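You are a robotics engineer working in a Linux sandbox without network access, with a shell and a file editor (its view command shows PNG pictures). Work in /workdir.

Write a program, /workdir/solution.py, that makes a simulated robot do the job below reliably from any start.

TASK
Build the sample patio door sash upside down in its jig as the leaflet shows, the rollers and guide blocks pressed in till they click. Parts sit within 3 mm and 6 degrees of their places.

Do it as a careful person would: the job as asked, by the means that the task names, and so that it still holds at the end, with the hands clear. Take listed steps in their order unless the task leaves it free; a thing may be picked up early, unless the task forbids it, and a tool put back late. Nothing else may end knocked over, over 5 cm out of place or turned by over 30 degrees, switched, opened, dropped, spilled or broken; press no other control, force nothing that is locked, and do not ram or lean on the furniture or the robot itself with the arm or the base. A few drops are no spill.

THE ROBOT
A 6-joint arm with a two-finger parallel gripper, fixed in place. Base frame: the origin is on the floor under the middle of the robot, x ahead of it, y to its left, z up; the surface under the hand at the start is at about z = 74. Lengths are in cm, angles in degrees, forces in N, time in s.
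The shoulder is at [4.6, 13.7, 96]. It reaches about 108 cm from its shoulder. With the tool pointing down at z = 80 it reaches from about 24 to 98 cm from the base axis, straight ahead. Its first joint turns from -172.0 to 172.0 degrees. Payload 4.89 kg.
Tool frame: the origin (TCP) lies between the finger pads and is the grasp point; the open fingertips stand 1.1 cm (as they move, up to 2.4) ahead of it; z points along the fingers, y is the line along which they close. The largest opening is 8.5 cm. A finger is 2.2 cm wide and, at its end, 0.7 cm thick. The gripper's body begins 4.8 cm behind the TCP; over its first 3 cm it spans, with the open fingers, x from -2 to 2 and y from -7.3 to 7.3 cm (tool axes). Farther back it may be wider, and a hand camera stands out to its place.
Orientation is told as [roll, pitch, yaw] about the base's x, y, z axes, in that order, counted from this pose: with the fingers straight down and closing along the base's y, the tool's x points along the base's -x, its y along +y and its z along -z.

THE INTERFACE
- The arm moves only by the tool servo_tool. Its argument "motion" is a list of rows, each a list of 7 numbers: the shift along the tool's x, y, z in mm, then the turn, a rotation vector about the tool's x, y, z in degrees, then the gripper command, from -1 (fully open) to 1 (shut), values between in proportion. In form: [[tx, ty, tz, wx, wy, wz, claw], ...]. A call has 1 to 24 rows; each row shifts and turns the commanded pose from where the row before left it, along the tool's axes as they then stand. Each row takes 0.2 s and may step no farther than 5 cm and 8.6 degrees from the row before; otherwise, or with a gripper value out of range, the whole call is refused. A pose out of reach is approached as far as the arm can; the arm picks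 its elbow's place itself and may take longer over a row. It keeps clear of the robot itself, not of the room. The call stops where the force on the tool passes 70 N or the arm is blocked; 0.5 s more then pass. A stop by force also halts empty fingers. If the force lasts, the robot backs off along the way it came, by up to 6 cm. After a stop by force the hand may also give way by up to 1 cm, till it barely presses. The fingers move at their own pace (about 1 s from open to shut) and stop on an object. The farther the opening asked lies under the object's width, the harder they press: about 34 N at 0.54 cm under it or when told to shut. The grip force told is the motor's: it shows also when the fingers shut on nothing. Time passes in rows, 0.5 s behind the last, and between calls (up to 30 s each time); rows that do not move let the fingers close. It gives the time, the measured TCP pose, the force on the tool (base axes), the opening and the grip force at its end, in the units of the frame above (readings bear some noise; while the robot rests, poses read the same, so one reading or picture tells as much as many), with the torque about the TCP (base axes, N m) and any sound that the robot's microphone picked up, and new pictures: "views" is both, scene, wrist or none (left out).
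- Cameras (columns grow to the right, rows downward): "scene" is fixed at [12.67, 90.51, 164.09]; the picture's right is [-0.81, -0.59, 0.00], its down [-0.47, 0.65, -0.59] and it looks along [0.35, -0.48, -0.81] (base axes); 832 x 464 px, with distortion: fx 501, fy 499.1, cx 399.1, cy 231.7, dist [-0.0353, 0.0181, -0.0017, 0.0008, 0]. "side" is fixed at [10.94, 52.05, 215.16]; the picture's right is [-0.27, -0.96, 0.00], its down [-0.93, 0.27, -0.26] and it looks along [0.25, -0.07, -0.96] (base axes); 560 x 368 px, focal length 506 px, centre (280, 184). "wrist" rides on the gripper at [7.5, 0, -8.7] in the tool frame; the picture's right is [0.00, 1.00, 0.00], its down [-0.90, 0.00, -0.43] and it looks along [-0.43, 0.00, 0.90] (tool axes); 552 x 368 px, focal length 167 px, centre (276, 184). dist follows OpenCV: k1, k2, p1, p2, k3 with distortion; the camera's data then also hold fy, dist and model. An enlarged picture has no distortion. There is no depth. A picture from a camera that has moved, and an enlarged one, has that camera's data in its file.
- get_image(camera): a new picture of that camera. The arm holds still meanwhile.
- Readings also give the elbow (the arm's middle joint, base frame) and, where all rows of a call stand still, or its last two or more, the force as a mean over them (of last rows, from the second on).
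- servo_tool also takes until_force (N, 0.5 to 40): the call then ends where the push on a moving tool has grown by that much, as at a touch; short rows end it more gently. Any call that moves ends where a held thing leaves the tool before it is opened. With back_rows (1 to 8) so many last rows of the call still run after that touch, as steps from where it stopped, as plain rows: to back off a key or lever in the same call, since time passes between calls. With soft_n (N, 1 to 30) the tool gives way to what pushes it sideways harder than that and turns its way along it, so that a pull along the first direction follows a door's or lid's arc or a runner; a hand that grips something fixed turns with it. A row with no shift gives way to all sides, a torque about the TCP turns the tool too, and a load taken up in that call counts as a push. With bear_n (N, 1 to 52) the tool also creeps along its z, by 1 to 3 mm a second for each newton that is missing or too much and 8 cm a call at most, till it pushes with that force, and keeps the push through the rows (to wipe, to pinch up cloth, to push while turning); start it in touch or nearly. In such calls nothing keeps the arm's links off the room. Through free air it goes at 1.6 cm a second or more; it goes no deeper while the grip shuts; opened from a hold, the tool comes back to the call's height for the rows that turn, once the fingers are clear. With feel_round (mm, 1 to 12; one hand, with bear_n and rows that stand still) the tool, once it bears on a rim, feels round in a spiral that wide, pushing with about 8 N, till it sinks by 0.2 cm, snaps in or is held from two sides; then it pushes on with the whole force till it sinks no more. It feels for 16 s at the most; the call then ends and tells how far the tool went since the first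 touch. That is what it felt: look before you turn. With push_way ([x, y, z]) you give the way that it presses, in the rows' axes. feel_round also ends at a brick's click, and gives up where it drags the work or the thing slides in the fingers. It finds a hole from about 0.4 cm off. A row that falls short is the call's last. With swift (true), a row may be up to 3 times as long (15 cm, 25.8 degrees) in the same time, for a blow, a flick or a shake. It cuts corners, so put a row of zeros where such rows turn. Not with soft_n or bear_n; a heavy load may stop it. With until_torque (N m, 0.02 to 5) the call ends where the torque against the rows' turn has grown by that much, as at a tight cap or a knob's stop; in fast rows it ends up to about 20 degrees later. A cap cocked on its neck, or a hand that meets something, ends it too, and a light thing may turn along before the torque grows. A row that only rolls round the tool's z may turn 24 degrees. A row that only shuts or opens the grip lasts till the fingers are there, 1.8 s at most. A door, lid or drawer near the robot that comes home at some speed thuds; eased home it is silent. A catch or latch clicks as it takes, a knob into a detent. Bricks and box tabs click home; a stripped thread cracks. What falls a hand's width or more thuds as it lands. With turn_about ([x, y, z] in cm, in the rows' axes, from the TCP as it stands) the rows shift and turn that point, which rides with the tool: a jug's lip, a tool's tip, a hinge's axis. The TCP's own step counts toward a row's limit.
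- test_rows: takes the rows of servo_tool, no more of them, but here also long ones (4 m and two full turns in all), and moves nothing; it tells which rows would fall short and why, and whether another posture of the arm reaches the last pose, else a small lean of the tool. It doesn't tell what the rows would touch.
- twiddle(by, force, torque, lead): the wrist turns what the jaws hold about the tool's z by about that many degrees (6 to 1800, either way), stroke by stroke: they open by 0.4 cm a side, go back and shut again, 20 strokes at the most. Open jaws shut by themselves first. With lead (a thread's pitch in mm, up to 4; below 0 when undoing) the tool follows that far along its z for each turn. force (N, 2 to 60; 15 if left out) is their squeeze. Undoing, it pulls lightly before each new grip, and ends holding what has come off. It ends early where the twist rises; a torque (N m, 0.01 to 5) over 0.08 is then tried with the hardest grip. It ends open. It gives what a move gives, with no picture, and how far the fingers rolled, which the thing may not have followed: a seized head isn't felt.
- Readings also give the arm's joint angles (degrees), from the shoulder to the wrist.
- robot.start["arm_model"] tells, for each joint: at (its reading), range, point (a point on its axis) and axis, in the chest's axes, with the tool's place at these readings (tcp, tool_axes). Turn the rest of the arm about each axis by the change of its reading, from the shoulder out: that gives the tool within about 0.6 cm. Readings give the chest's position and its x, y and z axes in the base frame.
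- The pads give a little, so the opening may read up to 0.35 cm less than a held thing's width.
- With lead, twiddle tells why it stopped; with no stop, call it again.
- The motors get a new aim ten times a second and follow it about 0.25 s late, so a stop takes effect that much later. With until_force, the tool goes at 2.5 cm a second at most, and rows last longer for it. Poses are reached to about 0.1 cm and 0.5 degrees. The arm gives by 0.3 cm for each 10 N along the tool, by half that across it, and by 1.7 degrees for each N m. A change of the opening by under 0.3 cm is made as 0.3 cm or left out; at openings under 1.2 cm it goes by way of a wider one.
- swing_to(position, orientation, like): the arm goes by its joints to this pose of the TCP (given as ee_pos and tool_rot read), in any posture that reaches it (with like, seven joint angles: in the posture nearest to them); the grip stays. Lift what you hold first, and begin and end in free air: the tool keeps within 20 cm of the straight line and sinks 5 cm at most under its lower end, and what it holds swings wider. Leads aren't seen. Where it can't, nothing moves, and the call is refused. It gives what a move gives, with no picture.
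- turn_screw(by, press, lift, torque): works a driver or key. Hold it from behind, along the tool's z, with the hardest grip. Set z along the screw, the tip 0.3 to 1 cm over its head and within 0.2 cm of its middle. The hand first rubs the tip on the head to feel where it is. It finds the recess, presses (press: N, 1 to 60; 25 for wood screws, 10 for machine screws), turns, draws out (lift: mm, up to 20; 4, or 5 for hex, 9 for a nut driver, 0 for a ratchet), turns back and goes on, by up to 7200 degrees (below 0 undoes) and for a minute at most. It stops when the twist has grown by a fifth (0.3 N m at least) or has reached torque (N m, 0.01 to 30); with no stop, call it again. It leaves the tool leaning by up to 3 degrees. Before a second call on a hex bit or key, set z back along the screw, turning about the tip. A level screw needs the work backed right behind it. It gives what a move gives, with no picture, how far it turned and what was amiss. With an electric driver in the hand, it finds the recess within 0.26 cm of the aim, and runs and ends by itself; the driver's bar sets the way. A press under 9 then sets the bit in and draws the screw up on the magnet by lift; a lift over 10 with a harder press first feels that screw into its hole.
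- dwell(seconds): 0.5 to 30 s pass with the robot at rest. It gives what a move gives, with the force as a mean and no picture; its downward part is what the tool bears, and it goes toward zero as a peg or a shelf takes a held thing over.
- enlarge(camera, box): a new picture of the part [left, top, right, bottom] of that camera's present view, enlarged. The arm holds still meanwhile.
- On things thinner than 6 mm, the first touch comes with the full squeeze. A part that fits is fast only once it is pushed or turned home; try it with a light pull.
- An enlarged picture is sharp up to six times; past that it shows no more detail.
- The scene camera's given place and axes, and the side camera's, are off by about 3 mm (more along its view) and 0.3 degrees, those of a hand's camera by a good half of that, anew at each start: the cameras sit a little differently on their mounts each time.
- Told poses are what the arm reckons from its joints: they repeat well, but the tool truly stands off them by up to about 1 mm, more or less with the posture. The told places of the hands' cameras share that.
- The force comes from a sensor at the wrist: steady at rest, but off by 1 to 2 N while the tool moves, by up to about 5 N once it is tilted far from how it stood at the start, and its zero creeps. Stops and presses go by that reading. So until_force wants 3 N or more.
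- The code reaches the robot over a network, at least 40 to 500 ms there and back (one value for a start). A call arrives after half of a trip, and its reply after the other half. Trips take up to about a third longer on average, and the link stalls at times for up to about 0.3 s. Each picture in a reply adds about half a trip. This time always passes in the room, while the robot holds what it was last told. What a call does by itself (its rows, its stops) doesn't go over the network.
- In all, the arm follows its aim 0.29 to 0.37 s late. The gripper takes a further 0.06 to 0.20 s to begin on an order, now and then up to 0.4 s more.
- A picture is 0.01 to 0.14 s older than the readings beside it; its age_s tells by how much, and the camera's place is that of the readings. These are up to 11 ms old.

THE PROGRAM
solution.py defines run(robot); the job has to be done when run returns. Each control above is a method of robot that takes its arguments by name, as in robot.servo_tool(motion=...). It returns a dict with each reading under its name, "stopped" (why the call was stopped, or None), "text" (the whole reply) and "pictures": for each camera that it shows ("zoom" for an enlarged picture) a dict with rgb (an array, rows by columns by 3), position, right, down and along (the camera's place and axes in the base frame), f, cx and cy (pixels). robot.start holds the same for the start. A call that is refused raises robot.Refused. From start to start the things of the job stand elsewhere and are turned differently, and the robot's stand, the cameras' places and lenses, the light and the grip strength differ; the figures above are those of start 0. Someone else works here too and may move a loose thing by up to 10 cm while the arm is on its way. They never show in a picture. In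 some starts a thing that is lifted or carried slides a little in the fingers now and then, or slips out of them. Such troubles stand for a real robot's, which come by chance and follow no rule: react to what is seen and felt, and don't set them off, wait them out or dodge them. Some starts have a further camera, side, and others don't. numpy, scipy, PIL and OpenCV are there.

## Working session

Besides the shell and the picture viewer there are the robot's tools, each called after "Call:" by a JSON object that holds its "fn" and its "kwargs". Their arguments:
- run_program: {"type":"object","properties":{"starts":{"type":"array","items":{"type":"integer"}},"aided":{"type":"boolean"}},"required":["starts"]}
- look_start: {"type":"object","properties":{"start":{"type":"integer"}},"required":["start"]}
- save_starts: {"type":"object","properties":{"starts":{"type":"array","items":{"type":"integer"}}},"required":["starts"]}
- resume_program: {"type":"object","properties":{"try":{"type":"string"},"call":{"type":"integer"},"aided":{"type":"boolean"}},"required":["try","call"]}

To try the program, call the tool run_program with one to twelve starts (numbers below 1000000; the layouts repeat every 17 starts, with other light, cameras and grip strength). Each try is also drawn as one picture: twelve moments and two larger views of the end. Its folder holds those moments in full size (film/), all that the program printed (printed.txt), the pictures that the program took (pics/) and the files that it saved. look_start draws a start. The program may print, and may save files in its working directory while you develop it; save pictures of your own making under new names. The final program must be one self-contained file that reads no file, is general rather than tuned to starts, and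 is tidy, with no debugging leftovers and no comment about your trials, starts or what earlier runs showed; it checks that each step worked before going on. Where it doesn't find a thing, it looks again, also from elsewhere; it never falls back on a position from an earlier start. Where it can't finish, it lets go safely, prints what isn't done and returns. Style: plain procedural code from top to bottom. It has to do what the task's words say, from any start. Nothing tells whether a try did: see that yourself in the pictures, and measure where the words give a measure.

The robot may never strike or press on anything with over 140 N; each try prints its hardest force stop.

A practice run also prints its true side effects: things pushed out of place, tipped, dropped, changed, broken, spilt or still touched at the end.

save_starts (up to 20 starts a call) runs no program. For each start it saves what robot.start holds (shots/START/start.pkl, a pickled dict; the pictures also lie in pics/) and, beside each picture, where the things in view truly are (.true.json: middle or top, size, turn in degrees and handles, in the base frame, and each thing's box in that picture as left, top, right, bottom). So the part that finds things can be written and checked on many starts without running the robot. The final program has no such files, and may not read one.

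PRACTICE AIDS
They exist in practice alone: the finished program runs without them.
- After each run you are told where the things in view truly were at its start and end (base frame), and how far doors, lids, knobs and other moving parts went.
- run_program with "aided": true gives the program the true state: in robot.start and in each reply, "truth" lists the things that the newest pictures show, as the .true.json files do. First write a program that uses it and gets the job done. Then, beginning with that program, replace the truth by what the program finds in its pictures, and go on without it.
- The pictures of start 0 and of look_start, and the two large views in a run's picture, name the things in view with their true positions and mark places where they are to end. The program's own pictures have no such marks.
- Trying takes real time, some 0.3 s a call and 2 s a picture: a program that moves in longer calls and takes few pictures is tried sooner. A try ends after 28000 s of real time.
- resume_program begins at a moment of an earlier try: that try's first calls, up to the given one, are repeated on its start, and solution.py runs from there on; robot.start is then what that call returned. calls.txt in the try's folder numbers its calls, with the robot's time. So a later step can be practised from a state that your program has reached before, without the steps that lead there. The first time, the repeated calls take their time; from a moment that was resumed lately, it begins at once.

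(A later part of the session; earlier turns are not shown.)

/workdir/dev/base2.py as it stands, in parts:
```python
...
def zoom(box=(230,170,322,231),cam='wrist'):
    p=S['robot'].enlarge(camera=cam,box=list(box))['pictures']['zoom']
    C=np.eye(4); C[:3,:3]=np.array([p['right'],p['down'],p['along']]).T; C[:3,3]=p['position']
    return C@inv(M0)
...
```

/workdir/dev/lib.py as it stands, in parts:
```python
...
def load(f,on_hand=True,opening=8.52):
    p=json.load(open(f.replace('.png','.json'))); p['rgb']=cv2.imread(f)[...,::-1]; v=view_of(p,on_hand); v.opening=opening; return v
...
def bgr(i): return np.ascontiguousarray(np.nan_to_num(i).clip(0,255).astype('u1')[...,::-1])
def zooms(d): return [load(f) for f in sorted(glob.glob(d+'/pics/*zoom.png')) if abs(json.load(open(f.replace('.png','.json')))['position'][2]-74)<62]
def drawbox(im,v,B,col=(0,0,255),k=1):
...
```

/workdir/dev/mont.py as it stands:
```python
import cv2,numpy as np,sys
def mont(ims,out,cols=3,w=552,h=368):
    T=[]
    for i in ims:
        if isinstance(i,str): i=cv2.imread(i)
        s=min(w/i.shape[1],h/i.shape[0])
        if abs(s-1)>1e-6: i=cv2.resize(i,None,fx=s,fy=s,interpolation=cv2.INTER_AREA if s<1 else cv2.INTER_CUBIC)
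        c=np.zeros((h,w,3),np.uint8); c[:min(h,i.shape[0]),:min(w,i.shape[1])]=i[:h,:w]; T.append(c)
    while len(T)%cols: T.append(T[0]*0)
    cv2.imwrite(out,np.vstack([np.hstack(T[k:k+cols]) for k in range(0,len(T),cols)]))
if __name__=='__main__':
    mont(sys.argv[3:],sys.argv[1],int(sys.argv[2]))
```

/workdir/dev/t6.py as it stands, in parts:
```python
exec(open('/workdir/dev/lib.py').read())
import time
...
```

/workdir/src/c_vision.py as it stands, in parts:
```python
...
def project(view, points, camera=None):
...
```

View /workdir/runs/028_start49/film.png

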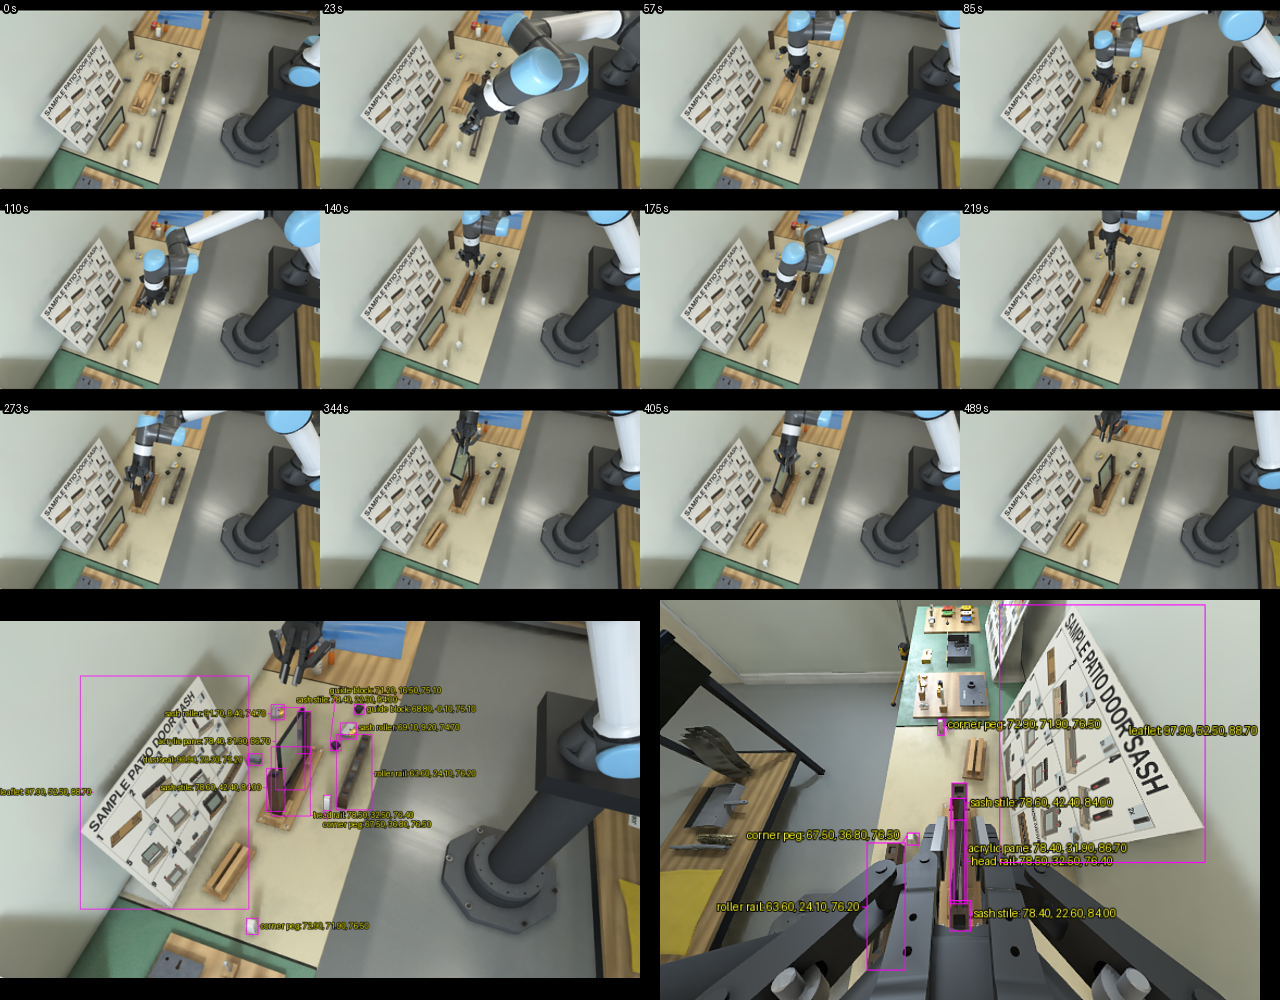

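```bash
cd /workdir && sed -n 169,215p runs/028_start49/o.txt | cut -c1-215; echo; grep -E 'hold|alt|ENTRY|MISS' runs/028_start49/o.txt | tail -30 | cut -c1-190
```

```text
[26] STEP pane pane 3.28 pick [82.83 60.54 87.69] [176.9 -29.9  83.3] place [78.65 31.99 90.1 ] [180. -30.  90.] 0.60 0.00 True
[26]   servo 1  [0.06 0.04] t279.4 [78.51, 39.51, 94.38] [-0.1, 29.6, -90.1] F[0.9, 1.3, 0.8] w2.63  
[26]   servo 8  [0.11 0.28] t281.9 [82.13, 57.63, 92.91] [3.1, 30.2, -96.6] F[0.5, 0.7, 0.4] w2.63  
[26]   servo 3  [0.08 0.4 ] t283.4 [82.13, 57.61, 92.87] [3.2, 30.3, -96.5] F[0.5, 1.2, 0.2] w2.63  
[26] look pane [83.25 61.24 81.5 ] [-2.7  0.  81.9] [27.] 0.93 43 shift [0.13 0.14] ERR [ 0.15  0.24 -0.  ] yaw 81.9/-98.0 tilt 2.7/2
[26]   servo 3  [0.05 0.25] t285.3 [82.17, 57.77, 92.81] [2.9, 29.7, -96.7] F[0.0, 0.7, 0.8] w2.63  
[26]   servo 12 {'until_force': 8} [0.12 0.34] t288.6 [82.83, 60.56, 87.74] [2.9, 29.6, -96.7] F[0.5, 0.3, -0.1] w2.63  
[26]   servo 1  [0.13 0.28] t290.3 [82.82, 60.55, 87.74] [2.8, 29.7, -96.7] F[-0.5, 0.3, 0.3] w0.61  
[26]   servo 4  [0.07 0.34] t292.0 [82.84, 60.61, 90.72] [2.9, 29.6, -96.7] F[0.2, 0.8, -0.9] w0.61  
[26]   servo 18  [0.11 0.28] t296.6 [78.63, 31.92, 104.98] [0.1, 29.7, -89.8] F[0.6, 1.1, -0.8] w0.61  
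[26]   servo 3  [0.07 0.16] t298.1 [78.64, 32.0, 104.97] [0.2, 29.9, -89.8] F[0.9, 0.8, -1.1] w0.61  
[26]   alt 0.79 0.86 [0.46 3.41] ERR [ 0.11 -0.37  0.37] yaw 90.1/-90.0 tilt 4.4/0
[26] hold pane [ 0.06  0.01 -0.32] [ 0.   -4.21 -0.02] 0.86 39 ERR [ 0.11 -0.37  0.37] yaw 90.1/-90.0 tilt 4.4/0
[26] base stile [0. 0. 0.] 0.00 0.00 1 ERR [0.06 0.04 0.  ] yaw 90.0/90.0 tilt 0.0/0
[26] base stile [ 0.01 -0.    0.  ] 0.00 0.94 29 ERR [0.06 0.08 0.  ] yaw -89.8/-90.0 tilt 0.0/0
[26]   servo 1  [0.1  0.24] t300.0 [78.63, 32.0, 104.15] [-0.2, 34.1, -90.0] F[0.2, 1.1, -1.0] w0.61  
[26]   servo 3  [0.07 0.09] t301.5 [78.61, 32.01, 102.99] [0.0, 34.3, -90.0] F[0.3, 0.9, -1.2] w0.61  
[26]   servo 9 {'until_force': 5} [0.2  0.56] t304.2 [78.6, 31.95, 102.13] [0.0, 34.8, -90.0] F[0.5, 0.6, 2.5] w0.61  
[26] ENTRY pane (0, 0, 0) 0.44
[26]   servo 24 {'until_force': 10} [0.28 0.35] t308.7 [78.63, 31.78, 94.33] [-0.1, 34.6, -90.1] F[0.8, -2.3, 1.7] w0.61 stopped in row 19: the force on the tool changed by as much as was asked; the commanded po 
[26] MISS 4.56 short 0
[26]   servo 13  [0.14 0.08] t312.2 [78.57, 31.99, 103.67] [0.0, 34.2, -90.0] F[0.1, 0.7, -1.7] w0.61  
[26]   servo 3  [0.12 0.19] t313.7 [78.58, 31.99, 103.7] [-0.2, 34.4, -90.2] F[0.3, 0.8, -1.2] w0.61  
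[27]   alt 0.31 0.36 [0.16 4.86] ERR [-0.02 -3.27 -0.71] yaw 90.3/-90.0 tilt 5.9/47
[27] hold pane [ 0.04 -0.08 -0.04] [ 0.02  0.91 -0.5 ] 0.31 39 ERR [-0.03 -3.11 -0.69] yaw 90.4/-90.0 tilt 1.1/47
[27] base stile [0. 0. 0.] 0.00 0.00 1 ERR [0.06 0.04 0.  ] yaw 90.0/90.0 tilt 0.0/0
[27] base stile [-0.01  0.    0.  ] 0.00 0.84 32 ERR [ 0.05 -0.02  0.  ] yaw -89.8/-90.0 tilt 0.0/0
[27]   servo 1  [0.06 0.27] t315.6 [78.7, 32.03, 104.0] [-0.5, 33.1, -90.9] F[0.0, 0.4, -1.1] w0.61  
[27]   servo 3  [0.04 0.28] t317.1 [78.69, 32.08, 102.96] [-0.4, 33.0, -90.7] F[0.6, 0.5, -1.2] w0.61  
[27]   servo 9 {'until_force': 5} [0.06 0.28] t319.8 [78.76, 32.04, 101.88] [-0.4, 33.0, -90.7] F[0.2, 1.1, -0.9] w0.61  
[27] ENTRY pane (0, 0, 0) 0.65
[27]   servo 24 {'until_force': 10} [0.2  0.14] t324.4 [78.72, 31.88, 93.65] [-0.3, 33.3, -90.5] F[0.3, -1.3, -0.2] w0.61 stopped in row 20: the force on the tool changed by as much as was asked; the commanded po 
[27] MISS 3.92 short 0
[27]   servo 14  [0.03 0.14] t328.1 [78.7, 32.07, 103.71] [-0.3, 33.3, -90.5] F[0.0, 1.2, -1.3] w0.61  
[27]   servo 3  [0.1  0.29] t329.6 [78.74, 31.98, 103.69] [-0.3, 33.1, -90.4] F[0.4, 1.0, -1.2] w0.61  
[27]   alt 0.29 0.31 [ 1.48 11.12] ERR [-0.05 -4.98 -1.02] yaw 90.5/-91.0 tilt 11.0/54
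[27] hold pane [ 0.01 -0.04 -0.02] [ 0.    0.29 -0.16] 0.29 39 ERR [-0.04 -3.51 -1.12] yaw 90.4/-91.0 tilt 0.2/54
[27] base stile [0. 0. 0.] 0.00 0.00 1 ERR [0.06 0.04 0.  ] yaw 90.0/90.0 tilt 0.0/0
[27] base stile [0.02 0.   0.  ] 0.00 0.48 32 ERR [ 0.07 -0.02  0.  ] yaw -89.8/-90.0 tilt 0.0/0
[27]   servo 1  [0.02 0.18] t331.5 [78.76, 32.23, 103.99] [-0.3, 33.0, -90.9] F[0.3, 1.3, -1.5] w0.61  
[27]   servo 3  [0.07 0.13] t333.0 [78.72, 32.18, 102.92] [-0.5, 33.0, -91.0] F[0.1, 0.2, -1.1] w0.61  
[27]   servo 8 {'until_force': 5} [0.05 0.13] t335.5 [78.73, 32.26, 101.91] [-0.5, 33.0, -91.0] F[0.7, 1.0, -0.7] w0.61  
[27] ENTRY pane (0.15, 0, 0) 0.59
[27]   servo 24 {'until_force': 10} [0.19 0.51] t340.2 [78.68, 32.07, 93.44] [-0.3, 33.5, -90.8] F[0.3, -1.8, 0.3] w0.61 stopped in row 20: the force on the tool changed by as much as was asked; the commanded po 
[27] MISS 3.74 short 0
[27]   servo 14  [0.12 0.32] t344.0 [78.67, 32.17, 103.67] [-0.8, 33.1, -91.0] F[0.7, 0.9, -1.4] w0.61  
[27]   servo 3  [0.11 0.29] t345.5 [78.68, 32.17, 103.66] [-0.4, 33.1, -91.1] F[0.4, 0.9, -0.7] w0.61  

[28] hold pane [-0.03  0.01  0.  ] [ 0.   -0.23  0.01] 0.28 39 ERR [-0.08 -3.66 -1.36] yaw 89.8/-92.0 tilt 0.4/58
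[28] ENTRY pane (0, 0.15, 0) 0.60
[28] MISS 3.14 short 0
[29]   alt 0.23 0.27 [0.12 5.17] ERR [-0.11 -3.91 -1.5 ] yaw 90.3/-91.0 tilt 5.1/61
[29] hold pane [-0.01 -0.01 -0.01] [-0.   -0.05 -0.03] 0.23 39 ERR [-0.1  -3.79 -1.52] yaw 90.3/-91.0 tilt 0.0/61
[29] ENTRY pane (0, -0.15, 0) 0.60
[29] MISS 3.66 short 0
[29]   alt 0.22 0.27 [ 1.25 11.9 ] ERR [-0.07 -5.02 -1.25] yaw 90.1/-91.0 tilt 11.9/62
[29] hold pane [ 0.02 -0.01 -0.01] [-0.    0.16 -0.01] 0.22 39 ERR [-0.05 -3.82 -1.61] yaw 89.9/-91.0 tilt 0.1/62
[29] ENTRY pane (0, 0, 1) 0.57
[29] MISS 2.70 short 0
[29]   alt 0.20 0.27 [ 0.92 12.74] ERR [-0.04 -3.03 -2.03] yaw 90.8/-91.0 tilt 12.4/64
[29] hold pane [-0.5  -0.03  0.28] [ 0.02 12.36 -0.17] 0.27 35 ERR [-0.04 -3.03 -2.03] yaw 90.8/-91.0 tilt 12.4/64
[29] ENTRY pane (0, 0, -1) 0.58
[29] MISS 3.83 short 0
[30]   alt 0.29 0.33 [ 1.69 11.69] ERR [-0.21 -5.2  -1.16] yaw 89.1/-92.0 tilt 11.9/53
[30] hold pane [-0.02  0.    0.  ] [-0.   -0.28  0.1 ] 0.29 35 ERR [-0.15 -3.53 -1.45] yaw 88.9/-92.0 tilt 0.2/53
[30] ENTRY pane (0.15, 0.15, 0) 0.62
[30] MISS 3.23 short 0
[30]   alt 0.25 0.32 [1.12 5.08] ERR [-0.21 -4.78 -1.48] yaw 89.9/-92.0 tilt 5.0/56
[30] hold pane [-0.54 -0.03 -0.32] [-0.   -4.9  -0.12] 0.32 33 ERR [-0.21 -4.78 -1.48] yaw 89.9/-92.0 tilt 5.0/56
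[30] ENTRY pane (-0.15, -0.15, 0) 0.59
[30] MISS 3.47 short 0
[31]   alt 0.22 0.32 [ 1.74 12.03] ERR [-0.23 -6.38 -1.65] yaw 90.1/-92.0 tilt 12.3/63
[31] hold pane [-0.53 -0.02 -0.32] [ -0.   -12.34   0.04] 0.32 31 ERR [-0.23 -6.38 -1.65] yaw 90.1/-92.0 tilt 12.3/63
[31] ENTRY pane (0.15, -0.15, 0) 0.04
[31]   alt 0.29 0.38 [ 1.64 11.47] ERR [-0.32 -7.5  -2.61] yaw 90.0/-93.0 tilt 11.6/75
[31] hold pane [-0.43 -0.04 -0.31] [ -0.01 -11.73  -0.01] 0.38 32 ERR [-0.32 -7.5  -2.61] yaw 90.0/-93.0 tilt 11.6/75
[31] ENTRY pane (-0.15, 0.15, 0) 0.64
[31] MISS 8.53 short 0
```

```bash
cd /workdir && sed -n 404,445p runs/028_start39/o.txt | cut -c1-215
```

```text
[37] STEP second guide block guide block 4.23 pick [66.64 21.52 77.62] [180.  -15.  137.5] place [73.6  56.97 97.42] [180.  -15.   90.1] 2.20 0.00 True
[37]   servo 1  [0.1  0.35] t678.2 [73.61, 37.7, 100.23] [0.0, -0.1, 89.8] F[-0.8, 0.1, -0.2] w4.19  
[37]   servo 13  [0.14 0.45] t681.9 [70.31, 25.35, 90.44] [7.0, 5.1, 16.7] F[-0.7, 0.7, 1.5] w4.19  
[37]   servo 9 {'until_force': 12} [0.18 0.1 ] t687.3 [67.27, 20.87, 81.36] [-0.1, 14.9, -42.5] F[-1.1, 0.5, 0.6] w4.19  
[37]   servo 3  [0.17 0.44] t688.9 [67.26, 20.88, 81.41] [0.0, 15.4, -42.6] F[-0.4, 0.6, 1.1] w4.19  
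[37] look guide block [66.28 21.87 75.07] [  0.    0.  137.2] [14. -6.  1. -9. -3. -9.] 0.47 81 shift [0.05 0.31] ERR [ 0.08 -0.03 -0.03] yaw 137.2/-43.0 tilt 0.0/0
[37]   servo 3  [0.07 0.17] t691.1 [67.39, 20.83, 81.46] [-0.1, 14.9, -42.8] F[-0.6, 0.5, 0.5] w4.19  
[37]   servo 9 {'until_force': 8} [0.03 0.17] t693.9 [66.69, 21.47, 77.6] [-0.1, 14.9, -42.8] F[-0.6, 1.5, 0.8] w4.19  
[37]   servo 1  [0.04 0.17] t695.6 [66.69, 21.46, 77.61] [-0.1, 14.9, -42.8] F[-0.5, 1.4, 1.2] w2.21  
[37]   servo 2  [0.08 0.17] t697.0 [66.68, 21.47, 79.04] [-0.1, 14.9, -42.8] F[-0.7, 1.4, 0.6] w2.21  
[37]   servo 21  [0.16 0.42] t702.4 [72.93, 54.7, 101.08] [0.4, 14.9, -89.8] F[-0.4, 1.4, -0.2] w2.21  
[37]   servo 2 {'until_force': 12} [0.16 0.42] t704.6 [73.5, 57.02, 99.9] [0.4, 14.9, -89.8] F[-1.5, 1.6, 0.9] w2.21  
[37]   servo 3  [0.13 0.23] t706.2 [73.49, 56.98, 99.97] [0.0, 14.8, -89.9] F[-1.7, 0.6, 0.6] w2.21  
[38]   alt 0.74 0.76 [0.03 0.03] ERR [ 0.06  0.05 -0.04] yaw 90.1/-90.0 tilt 1.1/0
[38] hold guide block [ 0.07 -0.01 -0.01] [-0.    1.39  0.03] 0.74 94 ERR [ 0.06  0.04 -0.07] yaw 90.1/-90.0 tilt 1.1/0
[38] base roller rail [-0.04 -0.04  0.  ] 0.05 0.90 56 ERR [-0.02 -0.03 -0.03] yaw 90.2/-90.0 tilt 0.0/0
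[38]   servo 1  [0.04 0.15] t708.5 [73.56, 56.9, 99.54] [0.1, 13.6, -89.9] F[-1.0, 0.9, 1.0] w2.21  
[38]   servo 3  [0.07 0.12] t710.1 [73.51, 56.89, 98.38] [0.0, 13.7, -89.7] F[-0.5, 0.8, 1.8] w2.21  
[38]   servo 9 {'until_force': 5} [0.07 0.12] t712.9 [73.51, 56.89, 97.39] [0.0, 13.7, -89.7] F[-0.4, 1.0, 1.0] w2.21  
[38] ENTRY second guide block (0, 0, 0) 0.61
[38]   servo 1 {'until_force': 10} [0.08 0.12] t714.0 [73.5, 56.89, 97.4] [0.0, 13.7, -89.7] F[-0.1, 1.1, 1.0] w2.21  
[38] MISS 0.60 short 0.60
[38]   servo 1  [0.07 0.12] t715.6 [73.51, 56.88, 97.39] [0.0, 13.7, -89.7] F[-0.2, 1.4, 1.0] w3.39  
[38]   servo 7  [0.11 0.18] t718.0 [73.5, 55.89, 101.91] [0.0, 13.8, -89.7] F[-0.8, 2.4, 0.1] w3.39  
[38]   servo 3  [0.1  0.16] t719.6 [73.51, 55.89, 101.89] [0.0, 13.8, -89.8] F[0.0, 0.1, 0.3] w3.39  
[38] placed second guide block [-0.13 -0.    0.05] [-0.16 -0.19  0.  ] 0.40 81 ERR [-0.08 -0.03 -0.08] yaw 90.2/-90.0 tilt 0.2/0
[38]   servo 1  [0.07 0.12] t721.8 [73.51, 55.9, 101.9] [0.0, 13.8, -89.8] F[0.2, 0.0, 0.5] w0.0  
[38]   servo 3  [0.04 0.44] t723.3 [72.8, 57.05, 99.55] [0.3, 0.3, -89.9] F[-1.0, 1.0, 0.1] w0.0  
[38]   servo 4  [0.65 0.9 ] t724.7 [73.0, 57.13, 99.8] [0.4, 0.4, -90.5] F[-0.7, 1.2, -0.1] w0.0  out of reach, approached as far as the arm can: row 2 (row 2: joint 3 at its end (1 is at the shoulder); short by 0.7
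[38]   servo 14 {'until_force': 7} [0. 0.] t728.5 [73.01, 57.11, 97.95] [0.3, 0.3, -90.5] F[-1.3, 0.8, 0.9] w0.0 stopped in row 14: the force on the tool changed by as much as was asked; the commanded po 
[38] PRESS second guide block 7 0.16
[38]   servo 16 {'until_force': 20} [0.15 0.49] t731.7 [73.18, 57.15, 97.85] [0.7, 0.1, -90.3] F[-1.7, -0.5, 2.4] w0.0 stopped in row 12: the force on the tool changed by as much as was asked; the commanded po heard
[38] PRESS second guide block 20 0.06 True
[38]   servo 2  [1.55 0.51] t733.1 [73.2, 57.33, 98.85] [0.3, 0.4, -89.9] F[-0.8, 0.7, 0.2] w0.0  out of reach, approached as far as the arm can: row 2 (row 2: joint 3 at its end (1 is at the shoulder); short by 1.4
[38]   servo 2  [0.41 1.21] t734.4 [72.64, 57.03, 97.8] [1.2, 1.1, -90.4] F[-0.1, 4.7, 24.9] w0.0  
[38] TROUBLE something is in the way of the arm
[38] DUMP 342 trouble
[38]   servo 4  [1.61 0.42] t736.3 [66.57, 51.77, 100.26] [0.6, 0.6, -90.5] F[-1.1, 0.6, 0.3] w0.0  
[38]   servo 4  [1.52 0.28] t738.1 [72.66, 56.86, 96.36] [0.5, 0.5, -90.5] F[-0.4, 1.1, 0.3] w0.0  
[38] TROUBLE something is in the way of the arm
[38] DUMP 344 trouble
[38]   servo 4  [1.61 0.42] t739.9 [66.53, 51.71, 100.28] [0.6, 0.6, -90.5] F[-0.5, 0.3, 0.7] w0.0  
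```

```bash
cd /workdir && sed -n 377,396p runs/028_start34/o.txt | grep -v servo | cut -c1-200; sed -n 456,475p runs/028_start34/o.txt | grep -v servo | cut -c1-200; ls runs/028_start34/pics | tail -30 | tr '\n' ' '; for s in 0 1 2 3 4 5 6 7 8 9 10 11 12 13 14 15 16; do python3 -c "
import json;d=json.load(open('shots/$s/pics/000_scene.json'));print($s,[round(x) for x in d['position']],round(d['f']),end=' | ')"; done
```

```text
[43] TROUBLE the roller slipped out of the fingers
[43] DUMP 311 trouble
[44] lean [0.04 0.02] [ 507.05    9.77   46.65 -142.8    -3.6 ] ERR [-0.07  0.05 -0.01] yaw 89.7/-90.0 tilt 0.0/0
[45]    cand roller [69.4  26.87 75.81] [ 0.   0.  36.4] 0.40 0.12 1
[45]    cand roller [58.1  86.38 74.66] [ 90.    0.  172.2] 0.39 0.07 1
[45]    cand roller [69.57 26.49 74.66] [90.   0.  26.2] 0.32 0.06 1
[45] survey: missing ['roller'] []
[45] in place? first roller [0.1  0.02 0.1 ] 0.42 102 ERR [-11.03   9.77  18.17] yaw 89.6/44.0 tilt 3.6/147
[45] DUMP 332 recovered
[53] TROUBLE no roller was found
[53] DUMP 381 trouble
[54] lean [0.06 0.05] [ 445.03  -22.58   46.9  -125.28  -39.71] ERR [-0.09 -0.02 -0.01] yaw 89.7/-90.0 tilt 0.1/0
[55]    cand roller [69.2  26.78 75.81] [ 0.   0.  36.2] 0.39 0.11 1
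[55]    cand roller [58.5  86.42 74.66] [ 90.    0.  165.6] 0.41 0.08 1
[55]    cand roller [69.69 26.24 74.66] [90.   0.  23.4] 0.35 0.07 1
[55]    cand roller [69.73 27.51 76.46] [ 3.3 90.   0. ] 0.30 0.05 1
[55] survey: missing ['roller'] []
[55] in place? second roller [0.01 0.02 0.06] 0.43 102 ERR [-0.11 11.    0.02] yaw 89.6/-90.0 tilt 1.1/0
530_zoom.json 530_zoom.png 532_zoom.json 532_zoom.png 535_zoom.json 535_zoom.png 537_zoom.json 537_zoom.png 539_zoom.json 539_zoom.png 542_zoom.json 542_zoom.png 544_zoom.json 544_zoom.png 546_zoom.json 546_zoom.png 548_zoom.json 548_zoom.png 550_zoom.json 550_zoom.png 552_zoom.json 552_zoom.png 554_zoom.json 554_zoom.png 556_zoom.json 556_zoom.png 558_zoom.json 558_zoom.png 560_zoom.json 560_zoom.png 0 [13, 91, 164] 501 | 1 [16, 116, 151] 484 | 2 [19, 97, 147] 513 | 3 [26, 97, 192] 612 | 4 [36, 92, 159] 422 | 5 [43, 103, 163] 478 | 6 [19, -19, 154] 547 | 7 [37, 106, 145] 463 | 8 [46, 111, 150] 523 | 9 [40, 115, 145] 490 | 10 [29, 110, 141] 512 | 11 [4, 128, 165] 612 | 12 [10, 115, 177] 612 | 13 [33, 109, 154] 519 | 14 [30, 85, 165] 414 | 15 [15, 97, 189] 612 | 16 [21, 80, 167] 417 | 
```

```bash
cd /workdir && cat > dev/seeat.py <<'E'
# usage: seeat.py run x y z [last n]  -> crops round a point in the last n pictures
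exec(open('/workdir/dev/lib.py').read())
d=sys.argv[1]; P=np.array(list(map(float,sys.argv[2:5]))); n=int(sys.argv[5]) if len(sys.argv)>5 else 8
fs=sorted(glob.glob(d+'/pics/*zoom.png'),key=lambda f:int(os.path.basename(f).split('_')[0])); skip=int(sys.argv[6]) if len(sys.argv)>6 else 0
out=[]
for f in fs[len(fs)-n-skip:len(fs)-skip]:
    v=load(f); u=project(v,P); r=v.focal[0]*7/norm(v.told[:3,3]-P)
    M=np.array([[r/120,0,u[0]-r],[0,r/120,u[1]-r]]); im=cv2.warpAffine(bgr(v.image),M,(240,240),flags=cv2.INTER_CUBIC|cv2.WARP_INVERSE_MAP)
    cv2.putText(im,os.path.basename(f)[:4],(2,12),0,.45,(0,0,255)); out.append(im)
while len(out)%4: out.append(0*out[0])
cv2.imwrite('/tmp/a.png',np.vstack([np.hstack(out[i:i+4]) for i in range(0,len(out),4)]))
E
python3 dev/seeat.py runs/028_start34 69.5 27.2 75.8 8
```

```text
(no output)
```

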